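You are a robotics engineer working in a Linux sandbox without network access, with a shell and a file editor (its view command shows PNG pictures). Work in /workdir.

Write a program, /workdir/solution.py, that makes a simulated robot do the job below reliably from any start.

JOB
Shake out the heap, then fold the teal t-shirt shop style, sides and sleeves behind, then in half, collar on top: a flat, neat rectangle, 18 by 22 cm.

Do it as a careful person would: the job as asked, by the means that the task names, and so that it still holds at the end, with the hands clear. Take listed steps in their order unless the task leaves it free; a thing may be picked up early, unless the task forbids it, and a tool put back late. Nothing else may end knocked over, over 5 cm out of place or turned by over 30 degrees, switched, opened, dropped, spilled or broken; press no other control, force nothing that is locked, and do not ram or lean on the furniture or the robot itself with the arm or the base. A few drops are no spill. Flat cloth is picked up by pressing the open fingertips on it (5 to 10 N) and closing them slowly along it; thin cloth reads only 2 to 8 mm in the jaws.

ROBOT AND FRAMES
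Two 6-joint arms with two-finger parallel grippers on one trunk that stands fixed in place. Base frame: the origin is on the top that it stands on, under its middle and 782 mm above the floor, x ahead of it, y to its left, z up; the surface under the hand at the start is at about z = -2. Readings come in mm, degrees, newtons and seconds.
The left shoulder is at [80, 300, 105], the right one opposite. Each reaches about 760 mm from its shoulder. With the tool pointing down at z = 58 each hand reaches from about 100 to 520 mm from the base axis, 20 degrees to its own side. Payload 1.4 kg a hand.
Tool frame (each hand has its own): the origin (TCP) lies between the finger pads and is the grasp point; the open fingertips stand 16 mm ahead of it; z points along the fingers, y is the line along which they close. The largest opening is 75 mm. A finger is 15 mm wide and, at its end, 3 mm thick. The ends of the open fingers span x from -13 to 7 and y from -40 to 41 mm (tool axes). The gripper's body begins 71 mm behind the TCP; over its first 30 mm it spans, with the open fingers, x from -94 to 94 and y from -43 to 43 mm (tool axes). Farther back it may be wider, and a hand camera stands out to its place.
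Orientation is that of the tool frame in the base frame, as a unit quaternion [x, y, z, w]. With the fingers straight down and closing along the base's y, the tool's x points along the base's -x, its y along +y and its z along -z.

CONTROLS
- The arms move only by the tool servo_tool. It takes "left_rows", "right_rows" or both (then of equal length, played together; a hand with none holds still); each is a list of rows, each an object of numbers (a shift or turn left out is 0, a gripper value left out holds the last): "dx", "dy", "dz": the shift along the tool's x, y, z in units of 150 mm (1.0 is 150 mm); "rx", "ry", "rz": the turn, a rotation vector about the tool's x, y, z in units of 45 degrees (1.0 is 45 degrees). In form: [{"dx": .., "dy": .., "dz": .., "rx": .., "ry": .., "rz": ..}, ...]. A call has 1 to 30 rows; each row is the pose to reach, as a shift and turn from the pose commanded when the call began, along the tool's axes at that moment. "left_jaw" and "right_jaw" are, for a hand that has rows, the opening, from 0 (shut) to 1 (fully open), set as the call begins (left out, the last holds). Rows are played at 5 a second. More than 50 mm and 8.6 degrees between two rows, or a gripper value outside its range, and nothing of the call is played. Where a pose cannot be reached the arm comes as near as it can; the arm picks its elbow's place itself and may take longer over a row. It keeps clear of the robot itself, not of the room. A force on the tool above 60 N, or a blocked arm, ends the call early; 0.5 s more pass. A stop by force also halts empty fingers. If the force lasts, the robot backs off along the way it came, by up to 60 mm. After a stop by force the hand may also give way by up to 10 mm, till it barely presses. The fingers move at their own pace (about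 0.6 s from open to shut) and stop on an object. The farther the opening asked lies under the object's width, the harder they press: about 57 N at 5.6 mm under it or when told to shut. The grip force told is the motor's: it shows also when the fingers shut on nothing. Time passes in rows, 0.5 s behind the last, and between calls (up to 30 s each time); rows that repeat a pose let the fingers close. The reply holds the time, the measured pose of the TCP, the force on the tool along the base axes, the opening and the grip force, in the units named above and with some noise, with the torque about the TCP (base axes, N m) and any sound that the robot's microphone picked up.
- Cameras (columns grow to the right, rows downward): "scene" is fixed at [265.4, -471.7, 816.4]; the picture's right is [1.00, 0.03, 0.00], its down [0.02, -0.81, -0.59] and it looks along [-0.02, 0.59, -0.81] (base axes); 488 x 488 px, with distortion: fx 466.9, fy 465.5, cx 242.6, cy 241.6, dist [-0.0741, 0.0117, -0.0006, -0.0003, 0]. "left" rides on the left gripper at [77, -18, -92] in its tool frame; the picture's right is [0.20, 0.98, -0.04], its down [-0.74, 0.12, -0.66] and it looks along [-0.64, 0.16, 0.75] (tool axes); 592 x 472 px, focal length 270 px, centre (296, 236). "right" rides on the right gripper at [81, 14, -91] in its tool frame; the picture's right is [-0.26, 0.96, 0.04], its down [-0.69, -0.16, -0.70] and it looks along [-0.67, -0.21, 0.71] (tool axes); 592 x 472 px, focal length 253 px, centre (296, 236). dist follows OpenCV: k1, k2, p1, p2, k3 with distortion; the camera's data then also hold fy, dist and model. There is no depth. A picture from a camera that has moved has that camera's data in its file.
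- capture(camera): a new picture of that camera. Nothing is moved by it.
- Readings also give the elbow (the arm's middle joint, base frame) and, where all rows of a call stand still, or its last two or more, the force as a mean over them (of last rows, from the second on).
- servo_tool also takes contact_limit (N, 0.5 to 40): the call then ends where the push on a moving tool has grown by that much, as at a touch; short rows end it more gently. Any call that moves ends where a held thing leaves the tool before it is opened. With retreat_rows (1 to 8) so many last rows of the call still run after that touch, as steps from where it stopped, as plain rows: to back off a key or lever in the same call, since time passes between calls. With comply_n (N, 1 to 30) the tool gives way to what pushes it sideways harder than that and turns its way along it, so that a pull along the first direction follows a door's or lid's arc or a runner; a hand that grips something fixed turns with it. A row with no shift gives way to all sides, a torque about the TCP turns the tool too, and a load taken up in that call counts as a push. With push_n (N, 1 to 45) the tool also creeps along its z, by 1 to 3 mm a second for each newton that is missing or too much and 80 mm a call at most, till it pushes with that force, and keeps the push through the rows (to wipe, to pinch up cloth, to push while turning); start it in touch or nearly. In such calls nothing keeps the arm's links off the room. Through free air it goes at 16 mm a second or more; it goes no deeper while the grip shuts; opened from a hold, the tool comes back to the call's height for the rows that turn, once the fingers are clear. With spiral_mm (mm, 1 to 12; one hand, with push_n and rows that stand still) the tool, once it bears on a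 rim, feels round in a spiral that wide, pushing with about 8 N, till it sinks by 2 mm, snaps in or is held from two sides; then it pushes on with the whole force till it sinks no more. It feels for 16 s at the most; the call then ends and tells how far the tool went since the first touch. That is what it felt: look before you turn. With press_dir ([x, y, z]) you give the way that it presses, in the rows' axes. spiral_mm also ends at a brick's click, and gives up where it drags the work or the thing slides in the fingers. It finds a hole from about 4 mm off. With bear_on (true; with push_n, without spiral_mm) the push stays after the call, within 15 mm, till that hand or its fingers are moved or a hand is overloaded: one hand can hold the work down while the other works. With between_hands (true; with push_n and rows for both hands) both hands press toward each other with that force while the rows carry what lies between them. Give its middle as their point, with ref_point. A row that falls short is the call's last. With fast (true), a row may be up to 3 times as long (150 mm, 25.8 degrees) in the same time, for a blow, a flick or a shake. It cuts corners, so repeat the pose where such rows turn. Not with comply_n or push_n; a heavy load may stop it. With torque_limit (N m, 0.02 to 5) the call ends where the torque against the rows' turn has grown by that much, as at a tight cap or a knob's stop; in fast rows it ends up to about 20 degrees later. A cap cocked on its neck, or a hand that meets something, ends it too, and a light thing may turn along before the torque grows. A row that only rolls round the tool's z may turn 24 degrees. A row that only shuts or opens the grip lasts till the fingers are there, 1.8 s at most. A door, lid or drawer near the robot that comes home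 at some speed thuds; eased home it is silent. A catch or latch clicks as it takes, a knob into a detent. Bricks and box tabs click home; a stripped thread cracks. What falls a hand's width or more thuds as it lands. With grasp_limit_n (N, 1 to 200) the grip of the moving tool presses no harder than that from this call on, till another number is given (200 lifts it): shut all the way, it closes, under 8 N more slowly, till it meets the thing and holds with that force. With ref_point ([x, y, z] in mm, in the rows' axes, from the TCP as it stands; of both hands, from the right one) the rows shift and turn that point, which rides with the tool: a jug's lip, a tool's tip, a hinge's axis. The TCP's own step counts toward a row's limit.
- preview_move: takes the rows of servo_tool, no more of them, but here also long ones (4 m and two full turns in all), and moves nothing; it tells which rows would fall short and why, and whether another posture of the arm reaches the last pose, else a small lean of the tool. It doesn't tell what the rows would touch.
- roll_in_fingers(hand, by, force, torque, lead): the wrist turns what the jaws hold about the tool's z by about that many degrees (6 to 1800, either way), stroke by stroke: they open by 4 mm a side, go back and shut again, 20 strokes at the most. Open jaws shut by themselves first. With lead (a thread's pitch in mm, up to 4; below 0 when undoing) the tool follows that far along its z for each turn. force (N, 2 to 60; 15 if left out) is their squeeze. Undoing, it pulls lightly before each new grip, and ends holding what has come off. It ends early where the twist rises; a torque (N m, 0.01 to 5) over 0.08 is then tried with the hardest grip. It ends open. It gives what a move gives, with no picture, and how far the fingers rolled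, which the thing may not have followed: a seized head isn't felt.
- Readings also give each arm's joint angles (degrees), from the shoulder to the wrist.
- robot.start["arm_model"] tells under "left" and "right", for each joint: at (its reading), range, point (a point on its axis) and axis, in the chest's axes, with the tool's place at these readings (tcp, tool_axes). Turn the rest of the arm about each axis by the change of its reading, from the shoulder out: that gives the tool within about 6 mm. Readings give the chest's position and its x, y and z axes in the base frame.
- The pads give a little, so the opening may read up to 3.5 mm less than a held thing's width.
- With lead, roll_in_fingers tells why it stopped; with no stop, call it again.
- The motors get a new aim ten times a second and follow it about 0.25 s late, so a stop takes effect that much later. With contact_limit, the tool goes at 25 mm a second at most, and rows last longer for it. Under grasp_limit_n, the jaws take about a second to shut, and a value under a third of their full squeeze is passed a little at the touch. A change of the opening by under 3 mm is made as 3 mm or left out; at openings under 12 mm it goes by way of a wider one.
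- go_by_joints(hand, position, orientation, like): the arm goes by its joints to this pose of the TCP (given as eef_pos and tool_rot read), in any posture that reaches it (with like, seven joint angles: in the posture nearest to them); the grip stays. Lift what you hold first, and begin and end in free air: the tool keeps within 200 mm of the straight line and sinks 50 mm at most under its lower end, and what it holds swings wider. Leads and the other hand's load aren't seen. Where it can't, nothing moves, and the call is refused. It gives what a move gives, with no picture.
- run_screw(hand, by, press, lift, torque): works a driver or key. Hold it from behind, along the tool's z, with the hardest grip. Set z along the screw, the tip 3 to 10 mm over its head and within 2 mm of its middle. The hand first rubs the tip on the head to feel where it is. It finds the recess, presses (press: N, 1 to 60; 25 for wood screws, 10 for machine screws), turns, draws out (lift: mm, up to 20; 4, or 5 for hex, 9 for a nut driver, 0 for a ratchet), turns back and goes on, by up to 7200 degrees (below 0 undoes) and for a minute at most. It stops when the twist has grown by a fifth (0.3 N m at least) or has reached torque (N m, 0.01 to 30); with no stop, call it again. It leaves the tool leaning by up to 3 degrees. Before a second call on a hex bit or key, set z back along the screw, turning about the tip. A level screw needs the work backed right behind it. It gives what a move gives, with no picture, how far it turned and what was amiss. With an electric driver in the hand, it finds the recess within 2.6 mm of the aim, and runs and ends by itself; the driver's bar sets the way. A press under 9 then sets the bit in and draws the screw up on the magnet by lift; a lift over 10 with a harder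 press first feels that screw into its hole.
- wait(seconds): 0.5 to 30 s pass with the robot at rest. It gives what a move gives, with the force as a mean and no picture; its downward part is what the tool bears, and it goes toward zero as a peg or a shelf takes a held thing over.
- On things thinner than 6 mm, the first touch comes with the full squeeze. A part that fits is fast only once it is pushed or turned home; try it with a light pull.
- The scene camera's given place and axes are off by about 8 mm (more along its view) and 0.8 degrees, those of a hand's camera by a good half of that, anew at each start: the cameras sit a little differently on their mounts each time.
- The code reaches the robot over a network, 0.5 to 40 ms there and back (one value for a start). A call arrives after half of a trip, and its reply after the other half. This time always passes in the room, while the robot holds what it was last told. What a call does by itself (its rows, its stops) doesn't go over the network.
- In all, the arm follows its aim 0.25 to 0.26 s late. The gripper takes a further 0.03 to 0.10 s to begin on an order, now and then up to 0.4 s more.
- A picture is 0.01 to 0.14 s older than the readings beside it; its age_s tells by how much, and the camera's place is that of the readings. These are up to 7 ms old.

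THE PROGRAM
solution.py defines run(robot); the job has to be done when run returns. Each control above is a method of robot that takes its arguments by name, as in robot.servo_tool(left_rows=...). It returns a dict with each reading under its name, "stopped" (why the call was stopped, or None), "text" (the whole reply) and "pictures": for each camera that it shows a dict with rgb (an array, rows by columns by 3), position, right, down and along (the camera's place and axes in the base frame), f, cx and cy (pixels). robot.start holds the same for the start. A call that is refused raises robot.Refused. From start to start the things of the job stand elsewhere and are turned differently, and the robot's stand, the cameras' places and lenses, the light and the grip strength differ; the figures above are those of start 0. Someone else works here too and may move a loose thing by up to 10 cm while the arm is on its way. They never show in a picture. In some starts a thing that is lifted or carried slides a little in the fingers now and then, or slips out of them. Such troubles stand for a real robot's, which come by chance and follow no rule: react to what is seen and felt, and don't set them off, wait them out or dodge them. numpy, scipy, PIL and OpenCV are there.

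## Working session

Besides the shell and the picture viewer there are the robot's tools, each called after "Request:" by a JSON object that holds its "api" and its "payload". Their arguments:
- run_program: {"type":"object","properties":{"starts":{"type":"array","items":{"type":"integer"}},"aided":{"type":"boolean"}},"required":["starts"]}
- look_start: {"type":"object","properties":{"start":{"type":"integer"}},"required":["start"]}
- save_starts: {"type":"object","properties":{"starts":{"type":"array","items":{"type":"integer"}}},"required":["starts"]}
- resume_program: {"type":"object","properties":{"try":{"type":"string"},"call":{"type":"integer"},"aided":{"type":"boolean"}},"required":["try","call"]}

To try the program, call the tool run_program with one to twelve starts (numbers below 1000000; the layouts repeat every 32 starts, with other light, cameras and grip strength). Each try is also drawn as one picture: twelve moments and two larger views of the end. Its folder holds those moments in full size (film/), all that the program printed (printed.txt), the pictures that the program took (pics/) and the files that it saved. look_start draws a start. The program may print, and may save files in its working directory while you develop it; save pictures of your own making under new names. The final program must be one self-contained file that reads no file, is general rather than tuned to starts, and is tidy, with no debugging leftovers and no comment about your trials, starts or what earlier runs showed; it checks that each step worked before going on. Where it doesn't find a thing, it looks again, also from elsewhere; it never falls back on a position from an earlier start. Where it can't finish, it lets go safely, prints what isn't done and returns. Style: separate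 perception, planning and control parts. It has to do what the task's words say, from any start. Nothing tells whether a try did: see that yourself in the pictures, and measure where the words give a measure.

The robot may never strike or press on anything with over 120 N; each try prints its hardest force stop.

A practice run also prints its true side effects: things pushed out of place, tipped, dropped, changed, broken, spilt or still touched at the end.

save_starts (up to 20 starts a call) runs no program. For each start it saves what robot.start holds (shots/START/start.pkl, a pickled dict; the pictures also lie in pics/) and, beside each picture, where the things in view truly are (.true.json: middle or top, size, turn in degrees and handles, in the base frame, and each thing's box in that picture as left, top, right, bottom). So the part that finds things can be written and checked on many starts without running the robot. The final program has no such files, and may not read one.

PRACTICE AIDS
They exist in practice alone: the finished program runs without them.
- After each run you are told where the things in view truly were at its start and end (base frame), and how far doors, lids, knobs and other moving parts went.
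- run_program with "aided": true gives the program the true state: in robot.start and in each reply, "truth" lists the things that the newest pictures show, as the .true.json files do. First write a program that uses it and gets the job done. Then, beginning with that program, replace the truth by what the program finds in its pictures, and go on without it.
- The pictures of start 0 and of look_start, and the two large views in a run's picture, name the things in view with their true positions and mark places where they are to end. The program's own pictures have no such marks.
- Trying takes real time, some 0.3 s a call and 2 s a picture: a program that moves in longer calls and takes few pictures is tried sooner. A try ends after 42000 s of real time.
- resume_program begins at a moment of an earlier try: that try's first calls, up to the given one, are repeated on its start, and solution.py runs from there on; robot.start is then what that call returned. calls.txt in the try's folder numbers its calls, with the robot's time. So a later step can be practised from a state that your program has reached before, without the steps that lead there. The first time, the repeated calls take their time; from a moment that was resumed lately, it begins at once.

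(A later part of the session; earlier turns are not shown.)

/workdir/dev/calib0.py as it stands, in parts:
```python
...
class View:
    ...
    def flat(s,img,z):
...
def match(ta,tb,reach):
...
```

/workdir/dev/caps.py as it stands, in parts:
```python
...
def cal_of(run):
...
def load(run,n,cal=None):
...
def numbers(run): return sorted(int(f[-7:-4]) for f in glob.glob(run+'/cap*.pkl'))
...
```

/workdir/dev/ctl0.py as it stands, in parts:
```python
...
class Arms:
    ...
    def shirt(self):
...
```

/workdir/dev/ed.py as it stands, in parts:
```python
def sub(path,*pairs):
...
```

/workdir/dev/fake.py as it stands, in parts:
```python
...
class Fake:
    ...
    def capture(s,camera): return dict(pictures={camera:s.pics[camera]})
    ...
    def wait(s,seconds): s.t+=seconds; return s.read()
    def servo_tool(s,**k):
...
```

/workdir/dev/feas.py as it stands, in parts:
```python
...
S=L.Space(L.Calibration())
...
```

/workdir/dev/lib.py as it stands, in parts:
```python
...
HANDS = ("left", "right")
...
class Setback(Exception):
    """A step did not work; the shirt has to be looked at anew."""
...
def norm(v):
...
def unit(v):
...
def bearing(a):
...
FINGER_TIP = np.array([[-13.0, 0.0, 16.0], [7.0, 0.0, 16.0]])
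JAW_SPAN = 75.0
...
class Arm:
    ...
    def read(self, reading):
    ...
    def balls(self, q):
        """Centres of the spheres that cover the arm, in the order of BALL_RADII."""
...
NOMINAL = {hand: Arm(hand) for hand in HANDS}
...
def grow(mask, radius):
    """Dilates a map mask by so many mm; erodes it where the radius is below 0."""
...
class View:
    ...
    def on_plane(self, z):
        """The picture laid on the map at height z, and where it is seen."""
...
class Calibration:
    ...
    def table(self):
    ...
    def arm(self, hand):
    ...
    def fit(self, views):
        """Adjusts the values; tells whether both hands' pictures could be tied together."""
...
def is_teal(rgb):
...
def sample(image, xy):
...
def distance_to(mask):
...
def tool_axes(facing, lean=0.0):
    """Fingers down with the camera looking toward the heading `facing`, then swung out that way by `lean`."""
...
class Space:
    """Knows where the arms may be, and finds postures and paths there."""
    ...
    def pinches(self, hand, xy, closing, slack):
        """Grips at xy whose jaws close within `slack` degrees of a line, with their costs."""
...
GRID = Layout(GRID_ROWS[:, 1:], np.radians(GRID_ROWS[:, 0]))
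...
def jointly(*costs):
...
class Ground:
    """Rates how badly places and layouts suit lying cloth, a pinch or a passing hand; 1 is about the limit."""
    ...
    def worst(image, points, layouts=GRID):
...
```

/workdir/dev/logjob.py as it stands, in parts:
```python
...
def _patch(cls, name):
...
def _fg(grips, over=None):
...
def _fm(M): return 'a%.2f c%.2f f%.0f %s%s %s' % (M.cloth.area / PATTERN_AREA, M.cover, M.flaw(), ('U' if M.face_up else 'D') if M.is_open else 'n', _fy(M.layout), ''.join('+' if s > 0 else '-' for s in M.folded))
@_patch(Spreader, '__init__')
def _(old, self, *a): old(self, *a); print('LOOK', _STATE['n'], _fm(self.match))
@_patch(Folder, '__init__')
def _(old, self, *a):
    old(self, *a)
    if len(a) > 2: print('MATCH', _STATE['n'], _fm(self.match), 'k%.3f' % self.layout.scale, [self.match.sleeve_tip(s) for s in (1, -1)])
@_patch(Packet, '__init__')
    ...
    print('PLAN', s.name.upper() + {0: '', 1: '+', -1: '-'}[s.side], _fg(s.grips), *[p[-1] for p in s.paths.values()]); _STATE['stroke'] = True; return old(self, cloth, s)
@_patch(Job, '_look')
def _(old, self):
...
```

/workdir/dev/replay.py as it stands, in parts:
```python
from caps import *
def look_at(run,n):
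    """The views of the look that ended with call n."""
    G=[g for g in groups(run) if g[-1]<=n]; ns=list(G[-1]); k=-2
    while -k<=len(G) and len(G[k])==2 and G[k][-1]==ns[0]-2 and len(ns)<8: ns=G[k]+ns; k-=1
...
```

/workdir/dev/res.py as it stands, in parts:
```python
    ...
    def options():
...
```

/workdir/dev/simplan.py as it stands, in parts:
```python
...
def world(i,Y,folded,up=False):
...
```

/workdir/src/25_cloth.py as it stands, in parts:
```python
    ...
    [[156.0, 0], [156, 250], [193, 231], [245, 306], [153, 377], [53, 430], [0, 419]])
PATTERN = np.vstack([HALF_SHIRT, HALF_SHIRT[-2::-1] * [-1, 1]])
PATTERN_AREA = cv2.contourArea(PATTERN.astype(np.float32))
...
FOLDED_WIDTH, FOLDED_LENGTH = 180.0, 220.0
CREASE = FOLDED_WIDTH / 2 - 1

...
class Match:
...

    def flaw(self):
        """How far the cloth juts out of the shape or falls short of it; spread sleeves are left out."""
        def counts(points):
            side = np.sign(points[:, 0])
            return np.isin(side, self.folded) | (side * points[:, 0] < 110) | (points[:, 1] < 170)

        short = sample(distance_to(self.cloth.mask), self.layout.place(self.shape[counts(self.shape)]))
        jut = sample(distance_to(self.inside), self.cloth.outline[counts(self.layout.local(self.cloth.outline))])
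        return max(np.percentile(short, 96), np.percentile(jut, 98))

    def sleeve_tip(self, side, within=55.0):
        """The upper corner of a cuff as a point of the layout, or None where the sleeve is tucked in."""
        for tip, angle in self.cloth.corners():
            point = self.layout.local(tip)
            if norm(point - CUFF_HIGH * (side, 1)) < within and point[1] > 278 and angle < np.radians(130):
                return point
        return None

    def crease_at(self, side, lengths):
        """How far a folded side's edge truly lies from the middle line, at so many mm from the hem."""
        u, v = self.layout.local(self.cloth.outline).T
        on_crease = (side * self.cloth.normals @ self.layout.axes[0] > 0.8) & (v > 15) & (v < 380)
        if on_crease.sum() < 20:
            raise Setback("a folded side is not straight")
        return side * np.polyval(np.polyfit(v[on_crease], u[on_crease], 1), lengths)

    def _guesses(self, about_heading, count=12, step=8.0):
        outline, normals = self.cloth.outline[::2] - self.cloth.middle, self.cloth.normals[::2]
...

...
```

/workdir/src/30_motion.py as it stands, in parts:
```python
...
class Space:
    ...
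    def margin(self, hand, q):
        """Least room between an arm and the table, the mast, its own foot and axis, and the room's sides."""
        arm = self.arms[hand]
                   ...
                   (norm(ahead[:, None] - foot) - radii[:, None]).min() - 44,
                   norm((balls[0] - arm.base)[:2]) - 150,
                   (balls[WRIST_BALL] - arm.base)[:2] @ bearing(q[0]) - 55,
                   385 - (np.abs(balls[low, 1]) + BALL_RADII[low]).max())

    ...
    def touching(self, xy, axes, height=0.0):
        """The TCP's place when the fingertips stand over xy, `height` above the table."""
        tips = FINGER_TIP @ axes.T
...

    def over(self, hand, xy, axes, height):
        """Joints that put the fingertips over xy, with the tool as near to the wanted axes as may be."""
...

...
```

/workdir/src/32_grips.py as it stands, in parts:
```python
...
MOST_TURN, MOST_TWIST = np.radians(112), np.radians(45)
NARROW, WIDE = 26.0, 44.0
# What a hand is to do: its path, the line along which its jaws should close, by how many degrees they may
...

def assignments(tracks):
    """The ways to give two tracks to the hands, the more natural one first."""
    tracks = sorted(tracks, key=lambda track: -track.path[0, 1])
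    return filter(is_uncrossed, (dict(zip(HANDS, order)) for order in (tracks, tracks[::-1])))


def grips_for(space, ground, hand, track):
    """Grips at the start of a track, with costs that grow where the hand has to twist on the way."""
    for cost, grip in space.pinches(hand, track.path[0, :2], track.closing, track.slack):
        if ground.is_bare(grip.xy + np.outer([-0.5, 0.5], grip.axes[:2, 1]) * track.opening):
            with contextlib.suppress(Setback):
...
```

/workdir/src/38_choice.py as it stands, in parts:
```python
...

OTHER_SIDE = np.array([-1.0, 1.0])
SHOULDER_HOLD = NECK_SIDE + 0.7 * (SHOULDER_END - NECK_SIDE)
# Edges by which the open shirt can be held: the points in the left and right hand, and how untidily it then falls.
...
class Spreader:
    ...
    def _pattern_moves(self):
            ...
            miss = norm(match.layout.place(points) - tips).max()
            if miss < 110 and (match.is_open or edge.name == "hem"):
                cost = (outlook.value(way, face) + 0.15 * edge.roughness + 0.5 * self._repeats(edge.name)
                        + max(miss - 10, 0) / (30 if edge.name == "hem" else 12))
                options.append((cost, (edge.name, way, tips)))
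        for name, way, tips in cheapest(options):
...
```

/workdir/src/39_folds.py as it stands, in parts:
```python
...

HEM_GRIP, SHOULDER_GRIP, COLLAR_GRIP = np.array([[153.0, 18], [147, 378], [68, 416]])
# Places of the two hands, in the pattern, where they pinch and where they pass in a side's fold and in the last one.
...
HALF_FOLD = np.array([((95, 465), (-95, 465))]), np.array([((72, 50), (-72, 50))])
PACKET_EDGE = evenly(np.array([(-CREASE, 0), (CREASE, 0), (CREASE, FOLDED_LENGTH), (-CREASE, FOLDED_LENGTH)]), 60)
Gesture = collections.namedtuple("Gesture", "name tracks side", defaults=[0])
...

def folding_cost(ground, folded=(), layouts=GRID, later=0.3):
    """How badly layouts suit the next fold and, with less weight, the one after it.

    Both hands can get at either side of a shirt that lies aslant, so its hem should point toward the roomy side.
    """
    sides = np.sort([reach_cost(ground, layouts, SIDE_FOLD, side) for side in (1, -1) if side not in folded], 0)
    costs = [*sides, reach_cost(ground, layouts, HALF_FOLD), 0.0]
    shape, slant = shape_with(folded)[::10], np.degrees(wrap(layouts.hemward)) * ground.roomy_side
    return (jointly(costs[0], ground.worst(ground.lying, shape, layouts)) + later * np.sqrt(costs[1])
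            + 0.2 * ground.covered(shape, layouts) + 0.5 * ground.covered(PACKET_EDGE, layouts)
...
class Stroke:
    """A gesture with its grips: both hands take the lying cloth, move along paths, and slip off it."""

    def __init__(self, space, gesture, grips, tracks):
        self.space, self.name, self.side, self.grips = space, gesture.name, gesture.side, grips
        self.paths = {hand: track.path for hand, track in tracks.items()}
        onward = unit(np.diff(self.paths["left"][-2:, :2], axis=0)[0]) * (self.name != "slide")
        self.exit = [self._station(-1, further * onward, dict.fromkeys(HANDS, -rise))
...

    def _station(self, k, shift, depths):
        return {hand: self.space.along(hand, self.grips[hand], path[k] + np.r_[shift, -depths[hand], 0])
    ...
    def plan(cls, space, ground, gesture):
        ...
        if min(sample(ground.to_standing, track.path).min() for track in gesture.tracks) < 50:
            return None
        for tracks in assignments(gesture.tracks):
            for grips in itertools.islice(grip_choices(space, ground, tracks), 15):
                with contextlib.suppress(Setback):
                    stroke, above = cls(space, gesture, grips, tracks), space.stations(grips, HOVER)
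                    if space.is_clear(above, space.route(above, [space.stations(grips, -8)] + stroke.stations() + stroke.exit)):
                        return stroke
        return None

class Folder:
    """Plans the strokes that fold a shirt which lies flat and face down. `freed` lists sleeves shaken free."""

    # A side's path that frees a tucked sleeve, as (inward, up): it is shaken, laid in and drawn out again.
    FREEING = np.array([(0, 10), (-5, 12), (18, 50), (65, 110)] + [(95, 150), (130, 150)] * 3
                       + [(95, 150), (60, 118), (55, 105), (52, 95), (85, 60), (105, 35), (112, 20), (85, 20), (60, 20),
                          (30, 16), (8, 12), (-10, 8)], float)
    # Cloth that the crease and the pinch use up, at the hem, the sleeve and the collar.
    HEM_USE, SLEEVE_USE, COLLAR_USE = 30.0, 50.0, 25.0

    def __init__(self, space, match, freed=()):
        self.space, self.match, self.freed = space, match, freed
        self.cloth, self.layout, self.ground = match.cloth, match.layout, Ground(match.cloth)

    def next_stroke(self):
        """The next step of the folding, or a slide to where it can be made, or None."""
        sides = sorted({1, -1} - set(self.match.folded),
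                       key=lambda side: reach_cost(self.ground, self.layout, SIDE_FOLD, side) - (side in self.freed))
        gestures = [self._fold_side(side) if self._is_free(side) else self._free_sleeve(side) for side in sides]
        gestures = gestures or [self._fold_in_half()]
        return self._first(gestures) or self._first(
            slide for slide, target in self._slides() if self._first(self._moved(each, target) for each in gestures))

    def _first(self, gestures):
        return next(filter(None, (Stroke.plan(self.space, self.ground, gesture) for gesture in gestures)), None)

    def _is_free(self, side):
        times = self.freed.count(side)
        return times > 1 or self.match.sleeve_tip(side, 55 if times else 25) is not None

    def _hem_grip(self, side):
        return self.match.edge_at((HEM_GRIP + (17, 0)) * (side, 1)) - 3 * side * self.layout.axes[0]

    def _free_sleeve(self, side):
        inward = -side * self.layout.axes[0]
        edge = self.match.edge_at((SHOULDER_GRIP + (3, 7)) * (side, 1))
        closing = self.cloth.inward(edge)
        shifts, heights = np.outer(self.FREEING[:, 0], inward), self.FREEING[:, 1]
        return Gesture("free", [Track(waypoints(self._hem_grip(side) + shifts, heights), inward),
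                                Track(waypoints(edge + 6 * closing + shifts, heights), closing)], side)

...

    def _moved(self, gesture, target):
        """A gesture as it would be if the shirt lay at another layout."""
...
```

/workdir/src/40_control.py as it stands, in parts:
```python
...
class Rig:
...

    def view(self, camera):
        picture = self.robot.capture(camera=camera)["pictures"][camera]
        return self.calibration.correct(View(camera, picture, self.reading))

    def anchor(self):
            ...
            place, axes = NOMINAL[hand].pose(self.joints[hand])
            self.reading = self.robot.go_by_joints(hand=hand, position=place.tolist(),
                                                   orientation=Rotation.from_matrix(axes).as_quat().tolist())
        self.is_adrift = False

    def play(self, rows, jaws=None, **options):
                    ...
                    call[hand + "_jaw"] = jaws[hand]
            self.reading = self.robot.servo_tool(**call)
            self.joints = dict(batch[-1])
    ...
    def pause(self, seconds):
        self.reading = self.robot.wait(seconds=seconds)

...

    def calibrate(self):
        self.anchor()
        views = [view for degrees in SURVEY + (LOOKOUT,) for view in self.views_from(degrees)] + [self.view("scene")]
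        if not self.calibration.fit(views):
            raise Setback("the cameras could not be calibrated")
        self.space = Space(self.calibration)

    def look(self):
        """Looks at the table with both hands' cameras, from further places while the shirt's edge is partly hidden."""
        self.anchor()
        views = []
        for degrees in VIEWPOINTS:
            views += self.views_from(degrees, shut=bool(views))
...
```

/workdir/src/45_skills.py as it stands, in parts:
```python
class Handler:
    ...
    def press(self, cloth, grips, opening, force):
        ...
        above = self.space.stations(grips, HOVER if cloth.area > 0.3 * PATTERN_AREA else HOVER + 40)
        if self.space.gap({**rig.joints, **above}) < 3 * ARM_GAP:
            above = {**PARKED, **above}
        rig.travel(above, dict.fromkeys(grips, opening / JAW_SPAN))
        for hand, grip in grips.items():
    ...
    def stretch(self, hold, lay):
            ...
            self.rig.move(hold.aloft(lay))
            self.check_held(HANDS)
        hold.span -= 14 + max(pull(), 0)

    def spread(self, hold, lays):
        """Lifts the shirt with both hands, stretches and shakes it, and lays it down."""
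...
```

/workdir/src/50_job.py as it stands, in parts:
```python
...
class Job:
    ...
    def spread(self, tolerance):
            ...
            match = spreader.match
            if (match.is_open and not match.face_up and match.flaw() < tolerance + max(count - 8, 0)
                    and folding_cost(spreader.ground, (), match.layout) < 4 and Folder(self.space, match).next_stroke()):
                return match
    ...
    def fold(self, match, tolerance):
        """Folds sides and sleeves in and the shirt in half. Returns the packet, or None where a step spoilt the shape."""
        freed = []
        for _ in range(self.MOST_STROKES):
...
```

```bash
cd /workdir/dev; cat > pinches.py <<'E'
# pinches.py runglob: depth of both finger contact points in the cloth (hover view), and the width read after shutting
from replay import *
for run in sorted(glob.glob('/workdir/runs/'+sys.argv[1]+'*')):
    lines=open(run+'/log.txt').read().split('\n'); cal=cal_of(run); S=L.Space(cal); out=[]
    for i,l in enumerate(lines):
        if l.startswith('LOOK'): n=int(l.split()[1])
        if not re.match('PLAN (%s)'%sys.argv[2],l): continue
        caps=[m for m in numbers(run) if m>n][:2]; G=re.findall(r' ([lr])\((-?\d+),(-?\d+) f(-?\d+) l(-?\d+)\)',l)
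        rows=[m for m in lines[i+1:i+9] if m.startswith('  #')]
        shut=next((j for j,m in enumerate(rows) if j and all(float(re.search(h+r'\[[^w]*w([\d.]+)',m).group(1))<15 for h,*_ in G)),None)
        if not shut or any('SETBACK' in m for m in lines[i+1:i+1+shut]): continue
        s=l.split()[1][:2]
        for (h,x,y,f,ln),m in zip(G,caps):
            c=np.array([float(x),float(y)]); R=L.tool_axes(np.radians(float(f)),np.radians(float(ln))); v=load(run,m,cal)
            rgb,seen=v.on_plane(S.table+4); T=L.grow(L.grow(L.is_teal(rgb),4),-4); D=L.distance_to(~T)-L.distance_to(T)
            p=c+np.outer([-13,13],R[:2,1])+np.sign(float(ln))*10*R[:2,0]*(1 if R[2,0]*float(ln)<0 else -1); d=sorted(L.sample(D,p))
            wd=re.search(h+r'\[[^w]*w([\d.]+)',rows[min(shut+1,len(rows)-1)]).group(1); F=re.search(h+r'\[[^F]*F\[\S+ \S+ (\S+)\]',rows[shut-1]).group(1)
            s+=' %s%s[%d,%d]F%s%s'%(h,ln,d[0],d[1],F,'=MISS' if float(wd)<.6 else '='+wd)
        out.append(s)
    print(run.split('start')[-1]+':',' | '.join(out))
E
python3 pinches.py 030 'HALVE'; python3 pinches.py 030 'FOLD|FREE'
```

```text
32: 
34: HA l38[-20,6]F10=1.0 r38[-11,-10]F14=1.6
37: HA l20[-15,-7]F19=1.9 r38[-14,-4]F11=3.0
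38: HA l20[-12,2]F23=MISS r38[-8,2]F11=2.2 | HA l20[-12,7]F25=MISS r38[-7,-2]F15=2.2 | HA l20[-12,4]F22=MISS r38[-6,2]F16=2.1 | HA l20[-12,6]F23=MISS r38[-6,2]F12=2.2 | HA l20[-11,5]F23=MISS r38[-7,4]F18=2.2 | HA l20[-11,5]F24=MISS r38[-7,2]F12=2.4
39: HA l30[-12,2]F19=MISS r30[-21,-19]F17=2.9 | HA l30[-12,5]F18=MISS r38[-19,-18]F17=1.9 | HA l38[-18,-2]F12=MISS r20[-20,-18]F15=2.6 | HA l30[-15,4]F19=1.9 r30[-16,-16]F12=1.9
40: HA l20[-18,5]F13=MISS r38[-12,8]F11=1.9 | HA l20[-14,11]F13=MISS r38[-16,8]F12=1.9 | HA l30[-11,12]F13=1.9 r30[-18,-8]F16=1.7
42: HA l38[-10,-2]F11=MISS r10[-16,-10]F14=1.6 | HA l30[-11,5]F15=MISS r30[-12,-4]F13=3.0 | HA l20[-10,-4]F20=MISS r38[-12,2]F14=2.8 | HA l30[-11,-2]F12=MISS r30[-12,-2]F12=2.6 | HA l20[-10,-6]F18=2.2 r38[-11,5]F13=2.4
44: HA l20[-12,-2]F18=MISS r38[-14,5]F13=MISS | HA l30[-15,-2]F12=MISS r38[-7,8]F14=MISS | HA l30[-12,2]F13=MISS r38[-7,2]F20=MISS | HA l30[-15,-2]F14=1.7 r38[-6,2]F18=MISS | HA l30[-15,2]F12=2.1 r38[-7,2]F14=MISS | HA l20[-16,6]F16=2.5 r38[-6,-4]F15=1.7
45: HA l30[-10,-2]F16=2.3 r30[-13,-6]F16=MISS | HA l30[-14,2]F16=2.3 r30[-12,-6]F15=1.9
49: HA l20[-21,-8]F20=MISS r38[-4,11]F13=1.8 | HA l20[-15,2]F20=1.7 r38[-2,10]F13=1.9
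52: HA l30[-19,-8]F12=MISS r30[-12,-8]F18=MISS | HA l38[-18,-4]F21=MISS r20[-10,18]F19=2.0 | HA l38[-20,-5]F11=MISS r20[-10,16]F17=2.0 | HA l38[-18,-4]F11=MISS r20[-13,14]F18=2.4 | HA l38[-16,-4]F11=MISS r20[-10,16]F19=2.7 | HA l38[-22,-2]F11=MISS r20[-16,-14]F13=2.4 | HA l38[-22,-2]F11=MISS r20[-18,-13]F16=1.4 | HA l30[-17,-2]F13=MISS r-30[-15,-4]F9=2.4
57: HA l38[-8,14]F11=1.6 r20[-9,2]F15=MISS | HA l38[-14,9]F12=2.0 r20[-10,2]F20=MISS | HA l38[-14,11]F11=2.3 r20[-10,11]F18=2.0
32: FR l30[2,23]F11=2.2 r10[-8,18]F16=2.8 | FR l30[5,19]F11=2.0 r10[-5,21]F20=2.8 | FO l38[-2,21]F10=2.0 r10[-4,23]F18=3.0 | FR l30[4,18]F11=2.2 r10[-14,12]F18=3.5 | FO l30[2,21]F11=2.0 r10[-10,10]F16=2.0
34: FR l20[-8,17]F11=1.9 r10[-8,20]F16=2.6 | FR l20[-10,14]F12=2.6 r10[-5,22]F15=2.6 | FO l30[-8,13]F12=2.2 r10[-2,26]F13=3.2 | FO l10[-2,23]F14=2.6 r30[-12,12]F12=2.2
37: FO l-10[-9,4]F9=3.4 r38[2,27]F10=3.8 | FO l38[19,37]F11=1.5 r38[-13,-4]F12=MISS | FO l38[17,38]F8=1.9 r38[-8,4]F11=1.5
38: FR l10[-5,18]F12=2.0 r10[-6,20]F16=2.7 | FO l20[-8,18]F11=2.0 r10[-8,18]F13=2.0 | FR l10[-8,17]F16=MISS r-10[11,19]F12=2.5 | FR l20[-9,15]F14=1.8 r-10[11,20]F13=4.1 | FR l20[-8,18]F12=2.2 r-10[10,20]F12=2.2 | FO l10[-11,14]F13=2.5 r20[-6,20]F15=2.2
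39: FR l30[-8,19]F13=1.9 r10[-4,20]F25=3.2 | FR l30[-7,19]F12=1.9 r10[-6,20]F24=2.9 | FO l30[2,16]F13=2.9 r10[-9,15]F18=2.6 | FO l10[-6,19]F17=2.2 r20[4,28]F20=2.6
40: FR l10[-12,15]F15=1.9 r0[-7,14]F15=2.2 | FR l38[2,26]F8=1.9 r0[-8,18]F16=2.4 | FR l38[4,19]F9=1.9 r10[-9,16]F19=2.2 | FR l10[-10,17]F14=1.9 r0[-10,16]F14=2.2 | FO l0[-8,17]F12=1.9 r20[4,26]F14=2.4 | FO l38[6,25]F8=1.9 r10[-10,14]F16=2.4
42: FR l30[-6,15]F11=2.3 r0[-5,21]F16=2.3 | FO l38[-13,13]F11=2.2 r30[-10,-2]F14=1.9 | FO l0[-6,12]F14=2.3 r38[4,28]F10=3.7
44: FR l10[-8,19]F13=1.9 r10[-6,21]F18=2.9 | FR l10[-10,15]F14=2.1 r10[-10,17]F16=3.0 | FO l0[-9,17]F14=1.9 r20[5,27]F15=2.7 | FO l30[15,30]F12=MISS r10[-10,10]F15=1.7 | FR l38[5,25]F9=4.4 r10[-8,17]F18=2.3 | FO l38[12,30]F9=1.7 r10[-6,21]F14=2.5
45: FR l10[-5,21]F13=2.7 r10[-6,20]F13=2.3 | FR l10[-7,20]F13=2.7 r10[-10,20]F15=2.3 | FO l10[-6,20]F14=2.7 r20[-4,21]F15=3.0 | FR l30[-2,18]F10=1.9 r10[-9,17]F14=1.9 | FR l30[2,20]F10=1.9 r10[-5,21]F18=2.3 | FO l38[-2,19]F10=2.3 r10[-12,8]F13=2.7
49: FO l10[-7,17]F15=1.9 r30[-2,14]F11=2.5 | FR l38[14,29]F8=1.7 r10[-6,18]F15=2.7 | FO l38[10,30]F9=2.0 r10[-2,8]F15=2.2
52: FR l10[-8,17]F12=2.0 r10[-7,18]F19=4.8 | FO l10[-7,19]F14=2.4 r38[4,29]F10=2.0 | FR l38[10,15]F9=1.7 r10[-9,17]F20=2.0 | FO l20[-5,18]F12=2.0 r30[-11,-4]F19=1.7
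57: FR l10[-2,23]F11=2.3 r10[-7,18]F23=2.7 | FR l10[-10,17]F13=2.3 r38[32,49]F21=2.0 | FO l10[-9,16]F13=2.0 r20[19,38]F22=2.3 | FR l20[-5,20]F12=2.0 r10[-11,14]F23=2.3 | FO l20[-4,19]F11=2.3 r10[-10,13]F18=MISS | FO l30[-11,15]F11=2.3 r10[-8,14]F15=2.0 | FR l10[-6,21]F14=2.3 r20[-12,15]F22=2.3 | FR l10[-8,18]F11=2.3 r20[-16,10]F22=2.3 | FO l10[-7,18]F13=2.7 r38[9,34]F12=1.6 | FR l30[-2,21]F11=2.0 r10[-7,19]F19=2.0 | FR l38[-15,11]F12=2.3 r10[-8,19]F16=2.3 | FO l30[2,24]F12=2.3 r10[-6,12]F16=3.1
```

```bash
cd /workdir; grep -B1 LOOK runs/026_start3/log.txt | grep '#' | awk '{print $1,$(NF-1),$NF}'; cat dev/ed.py dev/simplan.py dev/smoke.py dev/fake.py; sed -n 28,60p dev/wrap.py; cp -r src dev/src_v030
```

```text
#6 0.44 55
#21 0.45 47
#36 0.25 49
#53 0.25 43
def sub(path,*pairs):
    path='/workdir/'+path; s=open(path).read()
    for a,b in zip(pairs[::2],pairs[1::2]):
        if isinstance(a,tuple):
            i=s.index(a[0]); j=s.index(a[1],i+1) if a[1] else len(s); s=s[:i]+b+s[j:]
        else:
            assert s.count(a)==1,(s.count(a),a); s=s.replace(a,b)
    open(path,'w').write(s)
# the planners on an ideal shirt, for all layouts
from feas import *
LAY=pickle.load(open('/workdir/dev/layouts.pkl','rb'))
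def world(i,Y,folded,up=False):
    nap=L.paint(np.array(LAY[i]['green napkin']['corners'])[:,:2]); bowl=np.zeros_like(nap)
    for n,t in LAY[i].items():
        if 'bowl' in n: bowl=np.hypot(L.MAP_X-t['centre'][0],L.MAP_Y-t['centre'][1])<35
    M=ideal(Y,folded,nap|bowl); M.cloth.standing=bowl; M.cloth.print_area=2000*up; return M
f=lambda Y:'(%.0f,%.0f,%.0f)'%(*Y.middle,np.degrees(L.wrap(Y.hemward)))
def one(i):
    rng=np.random.default_rng(i+int(sys.argv[1])); up=bool(rng.integers(2)); Y=L.Layout((380,70),np.radians(rng.choice([200,200,20,110,290]))); out='%d %s%s'%(i,'U' if up else 'D',f(Y)); last=['corners']; t=time.time()
    noisy=lambda Y,s:L.Layout(Y.middle+rng.normal(0,s,2),Y.hemward+rng.normal(0,s/200))
    for k in range(7):
        P=L.Spreader(S,world(i,Y,(),up).cloth,last,[np.zeros(2)]*2)
        if not up and k and L.folding_cost(P.ground,(),P.match.layout)<4 and L.Folder(S,P.match).next_stroke(): break
        m=next(P.moves()); out+=' '+m.name[:4]
        if m.name not in('hem','shoulders','side'): return out+' FAIL'
        lay=m.lays[0]; hold=L.Hold(S,m.grips,P.cloth.middle); up^=bool(hold.flips(lay)); Y=noisy(lay.layout,10); last=last+[m.name]
        out+=('>' if lay.sense>0 else '<')+('~' if hold.way_down(lay)[2] else '')+('U' if up else 'D')+f(lay.layout)
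    else: return out+' FAIL'
    folded=(); freed=[]
    for k in range(12):
        F=L.Folder(S,world(i,Y,folded),freed); F._is_free=lambda s:s in freed; st=F.next_stroke()
        if not st: return out+' STUCK'+f(Y)
        out+=' '+st.name[:2]+{0:'',1:'+',-1:'-'}[st.side]
        if st.name=='halve': break
        if st.name=='free': freed.append(st.side); Y=noisy(L.Layout(Y.middle+15*st.side*Y.axes[0],Y.hemward),4)
        if st.name=='fold': folded+=(st.side,); Y=noisy(Y,3)
        if st.name=='slide':
            p=st.paths['left']; Y=L.Layout(p[-1,:2]+L.rz(p[-1,3])[:2,:2]@(Y.middle-p[0,:2]),Y.hemward+p[-1,3]); out+=f(Y); Y=noisy(Y,5)
    return out+' %.0fs'%(time.time()-t)
if __name__=='__main__':
    with Pool(2) as p:
        for o in p.imap(one,[int(a) for a in sys.argv[2:]] or range(32)): print(o,flush=True)
from fake import *
import caps,cv2,types
VERBOSE[0]=False
sys.modules['lib']=L; caps.L=L
import replay; replay.L=L
R=Fake(); _s=R.servo_tool
import io,contextlib
def quiet(**k):
    with contextlib.redirect_stdout(io.StringIO()): return _s(**k)
R.servo_tool=quiet
rig=L.Rig(R); rig.calibration=caps.cal_of('/workdir/runs/018_start3'); rig.space=L.Space(rig.calibration)
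seq=iter([('018',24),('018',41),('018',58),('018',81),('018',103),('027',10),('027',33),('027',56),('028',23),('028',38),('029',26)]*2)
def look():
    rig.anchor()
    for d in L.VIEWPOINTS[:2]: rig.travel({h:L.posture(h,d) for h in L.HANDS})
    r,n=next(seq); return replay.look_at('/workdir/runs/%s_start3'%r,n)[0]
rig.look=look; L.Handler.check_unmoved=lambda *a:None
L.Job(rig).do()
"""Kinematic stand-in for the robot, to catch planning errors without a try."""
import sys,pickle; sys.path.insert(0,'/workdir'); import numpy as np
import solution as L
from scipy.spatial.transform import Rotation
L.print=print
class Fake:
    class Refused(Exception): pass
    def __init__(s):
        s.q={h:L.JOINT_HOME.copy() for h in L.HANDS}; s.w={h:75. for h in L.HANDS}; s.t=0; s.start=s.read()
    def read(s):
        r=dict(stopped=None,text='',t=s.t)
        for h in L.HANDS:
            d=np.degrees(s.q[h]); g=L.SIDE[h]; r[h+'_joint angles']=[-g*d[0],d[1],0,d[2],d[3],90-g*d[4],-g*d[5]]
            r[h+'_eef_pos']=L.NOMINAL[h].pose(s.q[h])[0]; r[h+'_width']=s.w[h]; r[h+'_wrist_force']=np.zeros(3)
        return r
    def capture(s,camera): return dict(pictures={camera:s.pics[camera]})
    def go_by_joints(s,hand,position,orientation):
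        s.q[hand]=L.NOMINAL[hand].solve(np.array(position),Rotation.from_quat(orientation).as_matrix()); return s.read()
    def wait(s,seconds): s.t+=seconds; return s.read()
    def servo_tool(s,**k):
        for h in L.HANDS:
            if h+'_rows' in k:
                p,R=L.NOMINAL[h].pose(s.q[h]); v=np.array([k[h+'_rows'][-1][a] for a in L.ROW_KEYS]); n=len(k[h+'_rows'])
                lo,hi=L.JOINT_LOW,L.JOINT_HIGH; L.JOINT_LOW=lo-.01; L.JOINT_HIGH=hi+.01
                s.q[h]=L.NOMINAL[h].solve(p+R@v[:3]*150,R@Rotation.from_rotvec(v[3:]*45,degrees=True).as_matrix()); L.JOINT_LOW,L.JOINT_HIGH=lo,hi
                if h+'_jaw' in k: s.w[h]=max(3,75*k[h+'_jaw'])
        s.t+=n/5+.5; r=s.read(); print('  t%.1f'%s.t,n,*[(r[h+'_eef_pos'].round(),np.degrees(s.q[h]).round()) for h in L.HANDS if h+'_rows' in k]); return r
np.set_printoptions(override_repr=lambda a: str(a))
_clear=L.Space.is_clear
def clear(s,start,rows):
    ok=_clear(s,start,rows)
    if not ok and VERBOSE[0]:
        for r in rows: print('      gap %.0f'%s.gap(r),*[(round(s.margin(h,r[h])),s.arms[h].pose(r[h])[0].astype(int).tolist(),np.degrees(r[h]).astype(int).tolist()) for h in L.HANDS])
    return ok
VERBOSE=[True]
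L.Space.is_clear=clear
                s.last = r; _STATE['t'] = r['t']
                f = lambda v: '[' + ' '.join('%.0f' % x for x in v) + ']'
                print('  #%d t%.1f w%.0f' % (n, r['t'], _time.time() - _STATE['t0']), *['%s%s F%s w%.1f' % (h[0], f(r[h + '_eef_pos']), f(r[h + '_wrist_force']), r[h + '_width']) for h in HANDS],
                      ('| ' + ''.join(map(f, t['own_corners'] + [t['neck']])) + ' %.2f %.0f' % (t['lies_open'], t['top_z'])) if t else '')
                extra = [l for l in r['text'].split('\n') if not l.startswith(('left_', 'right_', 't:', 'chest', 'stops so')) and 'joints allow' not in l]
                if extra: print('     !', *extra)
            return r
        return call
_fit = Calibration.fit
def _fit2(self, views):
    ok = _fit(self, views); np.save('cal.npy', self.values); print('calibrated', ok, 'table %.1f' % self.table, np.degrees(self.values[1:7]), np.degrees(self.values[13:19])); return ok
Calibration.fit = _fit2
_run = run
def run(robot):
    try: _run(_Logged(robot))
    except Exception:
        print(_tb.format_exc()); _b.print(_tb.format_exc()[-300:])
```

```bash
cd /workdir/dev; cat > t.py <<'E'
from ed import sub
sub('src/25_cloth.py',
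('    def flaw(self):','    def _guesses'),'''    def flaw(self):
        """How far the cloth falls short of the shape or juts out of it, leaving out sleeves that are yet to be folded."""
        u, v = self.shape.T
        firm = self.shape[np.isin(np.sign(u), self.folded) | (np.abs(u) < 110) | (v < 170)]
        u, v = self.layout.local(self.cloth.outline).T
        jut = sample(distance_to(self.inside), self.cloth.outline[(np.abs(u) < 70) | (v < 170)])
        return max(np.percentile(self._shortfall(firm), 96), np.percentile(jut, 98))

    def sleeve_flaw(self):
        """How far the sleeves fall short of showing beside the shoulders."""
        return self._shortfall(np.array([SLEEVE_ROOT, SLEEVE_ROOT * OTHER_SIDE])).max()

    def _shortfall(self, points):
        return sample(distance_to(self.cloth.mask), self.layout.place(points))

    def sleeve_tip(self, side):
        """The place on the edge that juts out farthest on one side of the chest."""
        u, v = self.layout.local(self.cloth.outline).T
        return self.cloth.outline[np.argmax(side * u * (v > 215))]

    def crease_at(self, side, length):
        """How far a folded side's edge truly lies from the middle line, at so many mm from the hem."""
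        u, v = self.layout.local(self.cloth.outline).T
        on_crease = (side * self.cloth.normals @ self.layout.axes[0] > 0.7) & (np.abs(v - length) < 25)
        return np.median(side * u[on_crease]) if on_crease.any() else CREASE

''',
'PATTERN = np.vstack([HALF_SHIRT, HALF_SHIRT[-2::-1] * [-1, 1]])','''SLEEVE_ROOT = np.array([185.0, 348.0])
OTHER_SIDE = np.array([-1.0, 1.0])
PATTERN = np.vstack([HALF_SHIRT, HALF_SHIRT[-2::-1] * OTHER_SIDE])''',
'CREASE = FOLDED_WIDTH / 2 - 1','CREASE = FOLDED_WIDTH / 2 - 2')
sub('src/30_motion.py',
'''                   norm((balls[0] - arm.base)[:2]) - 150,
''','''                   *(norm((balls[0] - each.base)[:2]) - 150 for each in self.arms.values()),
''',
'the mast, its own foot and axis, and','the mast, the arms\' feet, its own axis, and',
('        """The TCP\'s place when','    def over'),'''        """The TCP's place when the lowest part of the fingertips stands over xy, `height` above the table."""
        tips = FINGER_TIP @ axes.T
        lowest = np.average(tips, 0, np.exp(-tips[:, 2] / 3))
        return np.r_[xy - lowest[:2], self.table + height - tips[:, 2].min()]

''')
sub('src/32_grips.py',
('def assignments','def grips_for'),'''def assignments(tracks):
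    """The ways to give one or two tracks to the hands, the more natural one first."""
    tracks = sorted(tracks, key=lambda track: -track.path[0, 1])
    if len(tracks) == 1:
        reach = {hand: norm(tracks[0].path[:, :2] - NOMINAL[hand].base[:2]) for hand in HANDS}
        return [{hand: tracks[0]} for hand in sorted(HANDS, key=lambda hand: np.abs(reach[hand] - EASY_REACH).max())]
    return filter(is_uncrossed, (dict(zip(HANDS, order)) for order in (tracks, tracks[::-1])))


''',
'NARROW, WIDE = 26.0, 44.0','NARROW, WIDE, EASY_REACH = 26.0, 44.0, 360.0')
sub('src/38_choice.py',
'OTHER_SIDE = np.array([-1.0, 1.0])\n','',
('            if miss < 110 and','                options.append'),'''            leeway = 30 if edge.name == "hem" else 60 if edge.name == "shoulders" and self._repeats("hem") else 12
            if miss < 90 + leeway and (match.is_open or edge.name == "hem"):
                cost = (outlook.value(way, face) + 0.15 * edge.roughness + max(miss - 10, 0) / leeway
                        + (0.7 + 3 * (edge.name == "hem")) * self._repeats(edge.name))
''')
sub('src/39_folds.py',
('HEM_GRIP, SHOULDER_GRIP, COLLAR_GRIP','PACKET_EDGE'),'''HEM_GRIP, SHOULDER_GRIP = np.array([[153.0, 20], [147, 378]])
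# Places of the two hands, in the pattern, where they pinch and where they pass in a side's fold and in the last one.
SIDE_FOLD = np.array([(HEM_GRIP + (15, 0), SHOULDER_GRIP + (15, 0))]), np.array([((40, 20), (40, 378))])
HALF_FOLD = np.array([((95, 465), (-95, 465))]), np.array([((72, 50), (-72, 50))])
''',
('def folding_cost','    Both hands can'),'''def folding_cost(ground, folded=(), layouts=GRID):
    """How badly layouts suit the next fold and, with less weight, those after it.

''',
('    costs = [*sides','    shape, slant'),'''    first, *later = *sides, reach_cost(ground, layouts, HALF_FOLD)
''',
'jointly(costs[0], ground.worst(ground.lying, shape, layouts)) + later * np.sqrt(costs[1])','jointly(first, ground.worst(ground.lying, shape, layouts)) + 0.4 * np.sqrt(sum(later))',
'both hands take the lying cloth, move along paths, and slip off it.','the hands take the lying cloth, move along paths, and slip off it.',
('        onward = unit(np.diff','    def _station(self'),'''        path = gesture.tracks[0].path
        self.length, onward = len(path), unit(path[-1, :2] - path[-2, :2]) * (self.name != "slide")
        self.exit = [self._station(-1, further * onward, dict.fromkeys(HANDS, -rise))
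                     for further, rise in (self.WIPE if self.name == "halve" else self.SLIP)]

    def stations(self, depths=dict.fromkeys(HANDS, 0.0)):
        return [self._station(k, (0, 0), depths) for k in range(self.length)]

''',
'''    def __init__(self, space, gesture, grips, tracks):''','''    # Ways off the cloth, as (onward, up).
    SLIP, WIPE = ((8, 1), (20, 8), (22, 60)), ((8, 0), (20, 0), (32, 2), (38, 12), (38, 60))

    def __init__(self, space, gesture, grips, tracks):''',
'cls(space, gesture, grips, tracks), space.stations(grips, HOVER)','cls(space, gesture, grips, tracks), {**PARKED, **space.stations(grips, HOVER)}',
('class Folder:','    def _moved'),'''class Folder:
    """Plans the strokes that fold a shirt which lies flat and face down. `misses` counts the strokes that just failed."""

    # A side is lifted and shaken so that its sleeve hangs free, and laid in with the sleeve trailing: (inward, up).
    LIFT = [(0, 10), (-4, 12), (18, 50), (60, 105)] + [(85, 135), (118, 135)] * 3 + [(85, 135), (60, 115), (52, 100)]
    LAY_IN = np.array([(0.05, 90), (0.3, 74), (0.55, 58), (0.75, 42), (0.9, 28), (1.0, 14)])
    SHOULDER_TRAVEL, LEAST_JUT = 88.0, 25.0
    # Cloth that the crease and the pinch use up, at the hem, the sleeve and the collar.
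    HEM_USE, SLEEVE_USE, COLLAR_USE = 26.0, 35.0, 25.0
    THICK_PLACES = np.array([(45, 100), (-45, 100), (-45, 170), (45, 170)])

    def __init__(self, space, match, misses=0):
        self.space, self.match, self.misses = space, match, misses
        self.cloth, self.layout, self.ground = match.cloth, match.layout, Ground(match.cloth)

    def next_stroke(self):
        """The next step of the folding, or a slide to where it can be made, or None."""
        sides = sorted({1, -1} - set(self.match.folded), key=lambda side: reach_cost(self.ground, self.layout, SIDE_FOLD, side))
        gestures = (list(map(self._fold_side, sides)) or list(filter(None, map(self._fold_sleeve, self.match.folded)))
                    or [self._fold_in_half()])
        return self._first(gestures if self.misses != 2 else []) or self._first(
            slide for slide, target in self._slides() if self._first(self._moved(each, target) for each in gestures))

    def pats(self):
        """Poses in which the backs of one hand's fingers lie flat on the thick places of the folded shirt."""
        places = self.layout.place(self.THICK_PLACES)
        hand = min(HANDS, key=lambda hand: abs(norm(places.mean(0) - NOMINAL[hand].base[:2]) - 500))
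        facings = [self.space.outward(hand, xy) for xy in places]
        return [{hand: Grip(xy + 35 * bearing(facing), tool_axes(facing, np.pi / 4))} for xy, facing in zip(places, facings)]

    def _first(self, gestures):
        return next(filter(None, (Stroke.plan(self.space, self.ground, gesture) for gesture in gestures)), None)

    def _bite(self, edge, inward, depth):
        return edge + (depth + 5 * min(self.misses, 2)) * inward

    def _fold_side(self, side):
        """Folds a side in by hem corner and shoulder, at the right distance from the other side's crease."""
        layout, match = self.layout, self.match
        inward, crease = -side * layout.axes[0], CREASE
        if match.folded:
            crease = np.clip(2 * CREASE - layout.scale * match.crease_at(-side, 35), CREASE - 15, CREASE + 10)
        hem, shoulder = (match.edge_at(point * (side, 1)) for point in (HEM_GRIP + (17, 0), SHOULDER_GRIP + (3, 7)))
        hem_travel = 2 * ((layout.middle - hem) @ inward - crease) - self.HEM_USE
        tracks = []
        for edge, closing, depth, travel in ((hem, inward, 4, hem_travel),
                                             (shoulder, self.cloth.inward(shoulder), 7, self.SHOULDER_TRAVEL)):
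            start = self.LIFT[-1][0]
            shifts, heights = np.vstack([self.LIFT, self.LAY_IN * (travel - start, 1) + (start, 0)]).T
            tracks.append(Track(waypoints(self._bite(edge, closing, depth) + np.outer(shifts, inward), heights), closing))
        return Gesture("side", tracks, side)

    def _fold_sleeve(self, side):
        """Carries a sleeve that juts out of its folded side across the back; None if it does not jut out."""
        tip = self.match.sleeve_tip(side)
        reach = side * self.layout.local(tip)[0]
        if reach < CREASE + self.LEAST_JUT:
            return None
        flap = min(CUFF_HIGH[0], reach + self.SHOULDER_TRAVEL + 15) - CREASE
        start, end = self.layout.place(np.array([(CREASE + flap, 310), (CREASE - flap + self.SLEEVE_USE, 310)]) * (side, 1))
        path = arc(self._bite(tip, self.cloth.inward(tip, 30), 8), start, end, 0.85, 16)
        return Gesture("sleeve", [Track(np.delete(path, range(1, 10), 0), self.layout.axes[0])], side)

    def _fold_in_half(self):
        """Carries the collar end over to the hem."""
        layout, hemward = self.layout, -self.layout.axes[1]
        u, v = layout.local(self.cloth.outline).T
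        hem, top = (self.cloth.outline @ hemward)[[np.argmin(np.abs(u) + np.abs(v)), np.argmax(v)]]
        collar_end, hem_end = (np.array([side * self.match.crease_at(side, at) for side in (1, -1)]) for at in (375, 35))
        half = np.clip(np.ptp(collar_end) / 2 - 20, 60, 70)
        tracks = []
        for side in (1, -1):
            edge = self.cloth.outline[np.argmin(np.abs(u - collar_end.mean() - side * half) + 1e3 * (v < 300))]
            taken = self._bite(edge, hemward, 9)
            start = taken + 3 * side * layout.axes[0]
            travel = hem + top - 2 * taken @ hemward - self.COLLAR_USE
            end = start + travel * hemward + (hem_end.mean() - collar_end.mean()) * layout.axes[0]
            tracks.append(Track(arc(taken, start, end, 0.6, 18), hemward, 45))
        return Gesture("halve", tracks)

''')
sub('src/40_control.py',
'''    def view(self, camera):
        picture = self.robot.capture(camera=camera)["pictures"][camera]
''','''    def call(self, control, **arguments):
        try:
            return getattr(self.robot, control)(**arguments)
        except self.robot.Refused as refusal:
            raise Setback(f"the robot refused {control}: {refusal}") from refusal

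    def view(self, camera):
        picture = self.call("capture", camera=camera)["pictures"][camera]
''',
('            self.reading = self.robot.go_by_joints','        self.is_adrift = False'),'''            with contextlib.suppress(Setback):
                self.reading = self.call("go_by_joints", hand=hand, position=place.tolist(),
                                         orientation=Rotation.from_matrix(axes).as_quat().tolist())
''',
'self.robot.servo_tool(**call)','self.call("servo_tool", **call)',
'self.robot.wait(seconds=seconds)','self.call("wait", seconds=seconds)',
('    def calibrate','    def look'),'''    def calibrate(self):
        """Ties the cameras together on pictures of the table, with further pictures if the first ones do not suffice."""
        self.anchor()
        views = []
        for survey in (SURVEY + (LOOKOUT,), VIEWPOINTS[1:]):
            views += [view for degrees in survey for view in self.views_from(degrees)] + [self.view("scene")]
            if self.calibration.fit(views):
                self.space = Space(self.calibration)
                return
        raise Setback("the cameras could not be calibrated")

''')
sub('src/45_skills.py',
'''        if self.space.gap({**rig.joints, **above}) < 3 * ARM_GAP:
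            above = {**PARKED, **above}
        rig.travel(above,''','''        rig.travel({**PARKED, **above},''',
'''            self.check_held(HANDS)
            rig.set_jaws(dict.fromkeys(HANDS, 22 / JAW_SPAN))
        rig.move(*stroke.exit)
''','''            self.check_held(stroke.grips)
            rig.set_jaws(dict.fromkeys(stroke.grips, 22 / JAW_SPAN))
        rig.move(*stroke.exit)

    def pat(self, poses):
        """Presses the folded shirt flat."""
        self.rig.travel({**PARKED, **self.space.stations(poses[0], 90)}, dict.fromkeys(poses[0], WIDE / JAW_SPAN))
        self.rig.move(*(self.space.stations(pose, height) for pose in poses for height in (70, 45, 30, 20, 13, 9, 9, 30, 70)))
''')
sub('src/50_job.py',
'match.flaw() < tolerance + max(count - 8, 0)\n','max(match.flaw(), match.sleeve_flaw()) < tolerance + max(count - 8, 0)\n',
('        freed = []','        return None\n\n    def do'),'''        misses = 0
        for _ in range(self.MOST_STROKES):
            folder = Folder(self.space, match, misses)
            stroke = folder.next_stroke()
            if stroke is None:
                break
            done, _ = self._attempt(self.handler.stroke, match.cloth, stroke)
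            misses, cloth = 0 if done else misses + 1, self._look()
            if stroke.name == "halve" and cloth.area < 0.8 * match.cloth.area:
                self._attempt(self.handler.pat, folder.pats())
                return Packet(self._look())
            outcomes = [match.folded] + ([match.folded + (stroke.side,)] if stroke.name == "side" else [])
            match = min((Match(cloth, match.layout.hemward, folded) for folded in outcomes), key=Match.flaw)
            if match.flaw() > tolerance + 8:
                break
''')
sub('dev/logjob.py',"[self.match.sleeve_tip(s) for s in (1, -1)]","*[self.layout.local(self.match.sleeve_tip(s)) for s in (1, -1)], *[np.array([self.match.crease_at(s, v) for v in (35, 150, 250, 310, 375)]) for s in self.match.folded]",
"print('LOOK', _STATE['n'], _fm(self.match))","print('LOOK', _STATE['n'], _fm(self.match).replace(' D', 's%.0f D' % self.match.sleeve_flaw()))",
"@_patch(Job, '_look')","""@_patch(Handler, 'pat')
def _(old, self, p): print('PLAN PAT', _fg(p[0])); _STATE['stroke'] = True; return old(self, p)
@_patch(Job, '_look')""")
sub('dev/simplan.py',("    folded=(); freed=[]","        if st.name=='slide'"),'''    folded=(); laid=[]
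    for k in range(12):
        M=world(i,Y,folded); M.sleeve_tip=lambda s:Y.place((s*(88 if s in laid else 145),310)); F=L.Folder(S,M); st=F.next_stroke()
        if not st: return out+' STUCK'+f(Y)
        out+=' '+st.name[:3]+{0:'',1:'+',-1:'-'}[st.side]
        if st.name=='halve':
            P=F.pats(); a={**L.PARKED,**S.stations(P[0],90)}; out+=' pat%s%d'%(list(P[0])[0][0],S.is_clear(a,S.route(a,[S.stations(p,h) for p in P for h in (70,9,70)]))); break
        if st.name=='sleeve': laid.append(st.side); out+=list(st.grips)[0][0]
        if st.name=='side': folded+=(st.side,); Y=noisy(L.Layout(Y.middle+10*st.side*Y.axes[0],Y.hemward),4)
''')
E
python3 t.py && cd .. && ./build.sh dev/logjob.py && cd dev && time python3 simplan.py 1
```

```text
0 D(380,70,20) shou<D(340,50,25) sid+ sid- sle+r sle-r hal patr1 5s
1 U(380,70,-160) shou<D(340,40,20) sid+ sid- sle+r sle-r hal patr1 5s
2 U(380,70,-160) shou<D(330,20,60) sid- sid+ sle-r sle+r sli(350,10,55) hal patr1 7s
3 U(380,70,-70) shou<~U(330,-80,-70) shou<~U(330,-80,-70) side<D(350,-20,-70) shou<D(340,50,25) sid+ sid- sle+r sle-r hal patr1 17s
4 U(380,70,-70) shou<~U(330,-80,-70) shou<D(330,50,50) sid- sid+ sle-r sle+r hal patr1 9s
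5 D(380,70,20) shou<D(340,40,20) sid+ sli(330,110,50) sid- sle+r sle-r hal patr1 7s
6 U(380,70,110) end FAIL
7 U(380,70,-160) hem>D(320,20,55) sid- sid+ sle-r sle+r sli(340,20,55) hal patr1 8s
8 D(380,70,-70) shou<D(340,40,20) sid+ sid- sle+r sle-r hal patr1 5s
9 U(380,70,-70) side<D(360,-10,-70) shou<D(350,20,15) sid+ sid- sle+r sle-r hal patr1 8s
10 D(380,70,-160) side<D(350,-10,-70) shou<D(340,40,20) sid+ sid- sle+r sle-r hal patr1 8s
11 U(380,70,-160) shou<D(340,50,25) sid+ sid- sle+r sle-r hal patr1 5s
12 U(380,70,-70) side<D(360,-10,-70) shou<D(350,20,15) sid+ sli(330,110,50) sid- sle+r sle-r hal patr1 10s
13 D(380,70,-70) shou<D(340,50,25) sid+ sli(310,130,45) sid- sle+r sle-r sli(350,10,55) hal patr1 10s
14 U(380,70,110) corn FAIL
15 U(380,70,20) shou<~U(330,80,70) shou<D(340,40,20) sid+ sid- sle+r sle-r hal patr1 8s
16 U(380,70,-70) shou<~U(330,-80,-70) shou<D(350,-30,60) sid+ sid- sle+r sle-r hal patr1 9s
17 U(380,70,-160) shou<D(340,40,20) sid+ sid- sle+r sle-r hal patr1 5s
18 U(380,70,20) shou<U(330,70,65) side<D(350,0,60) sid+ sid- sle+r sli(350,10,55) sle-r hal patr1 9s
19 U(380,70,-160) shou<D(350,-30,60) sid+ sid- sle+r sle-r sli(370,-20,50) hal patr1 7s
20 D(380,70,110) shou<~U(330,-80,-70) side>~D(360,30,-65) shou<D(350,30,15) sid+ sid- sle+r sle-r hal patr1 13s
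21 U(380,70,-160) shou<D(340,40,20) sid+ sid- sle+r sle-r hal patr1 5s
22 D(380,70,110) side<U(330,50,65) side<D(350,0,60) sid+ sid- sle+r sli(350,10,55) sli(350,10,55) sle-r hal patr1 10s
23 D(380,70,-160) side<D(350,-20,-70) shou<D(340,50,25) sid+ sid- sle+r sle-r hal patr1 9s
24 U(380,70,-160) shou<D(340,40,20) sid+ sid- sle+r sle-r hal patr1 5s
25 U(380,70,20) shou<~U(330,80,70) shou<D(330,60,50) sid- sid+ sle-r sle+r sli(340,30,55) hal patr1 11s
26 D(380,70,110) shou<~U(330,80,70) side<D(340,10,65) sid+ sid- sle+r sle-r hal patr1 9s
27 U(380,70,-70) side<D(350,-10,-70) shou<D(340,40,20) sid+ sid- sle+r sle-r hal patr1 8s
28 U(380,70,-160) shou<D(350,-30,60) sid+ sid- sle+r sle-r sli(370,-20,50) hal patr1 7s
29 D(380,70,-160) side<D(350,-10,-70) shou<D(340,50,25) sid+ sid- sle+r sle-r hal patr1 8s
30 U(380,70,-70) side<D(360,-10,-70) shou<D(350,20,15) sid+ sli(310,130,45) sid- sle+r sle-r sli(350,10,55) hal patr1 13s
31 U(380,70,-160) shou<D(340,50,25) sid+ sid- sle+r sle-r hal patr1 5s
real	2m9.140s
user	4m14.712s
sys	0m0.335s
```

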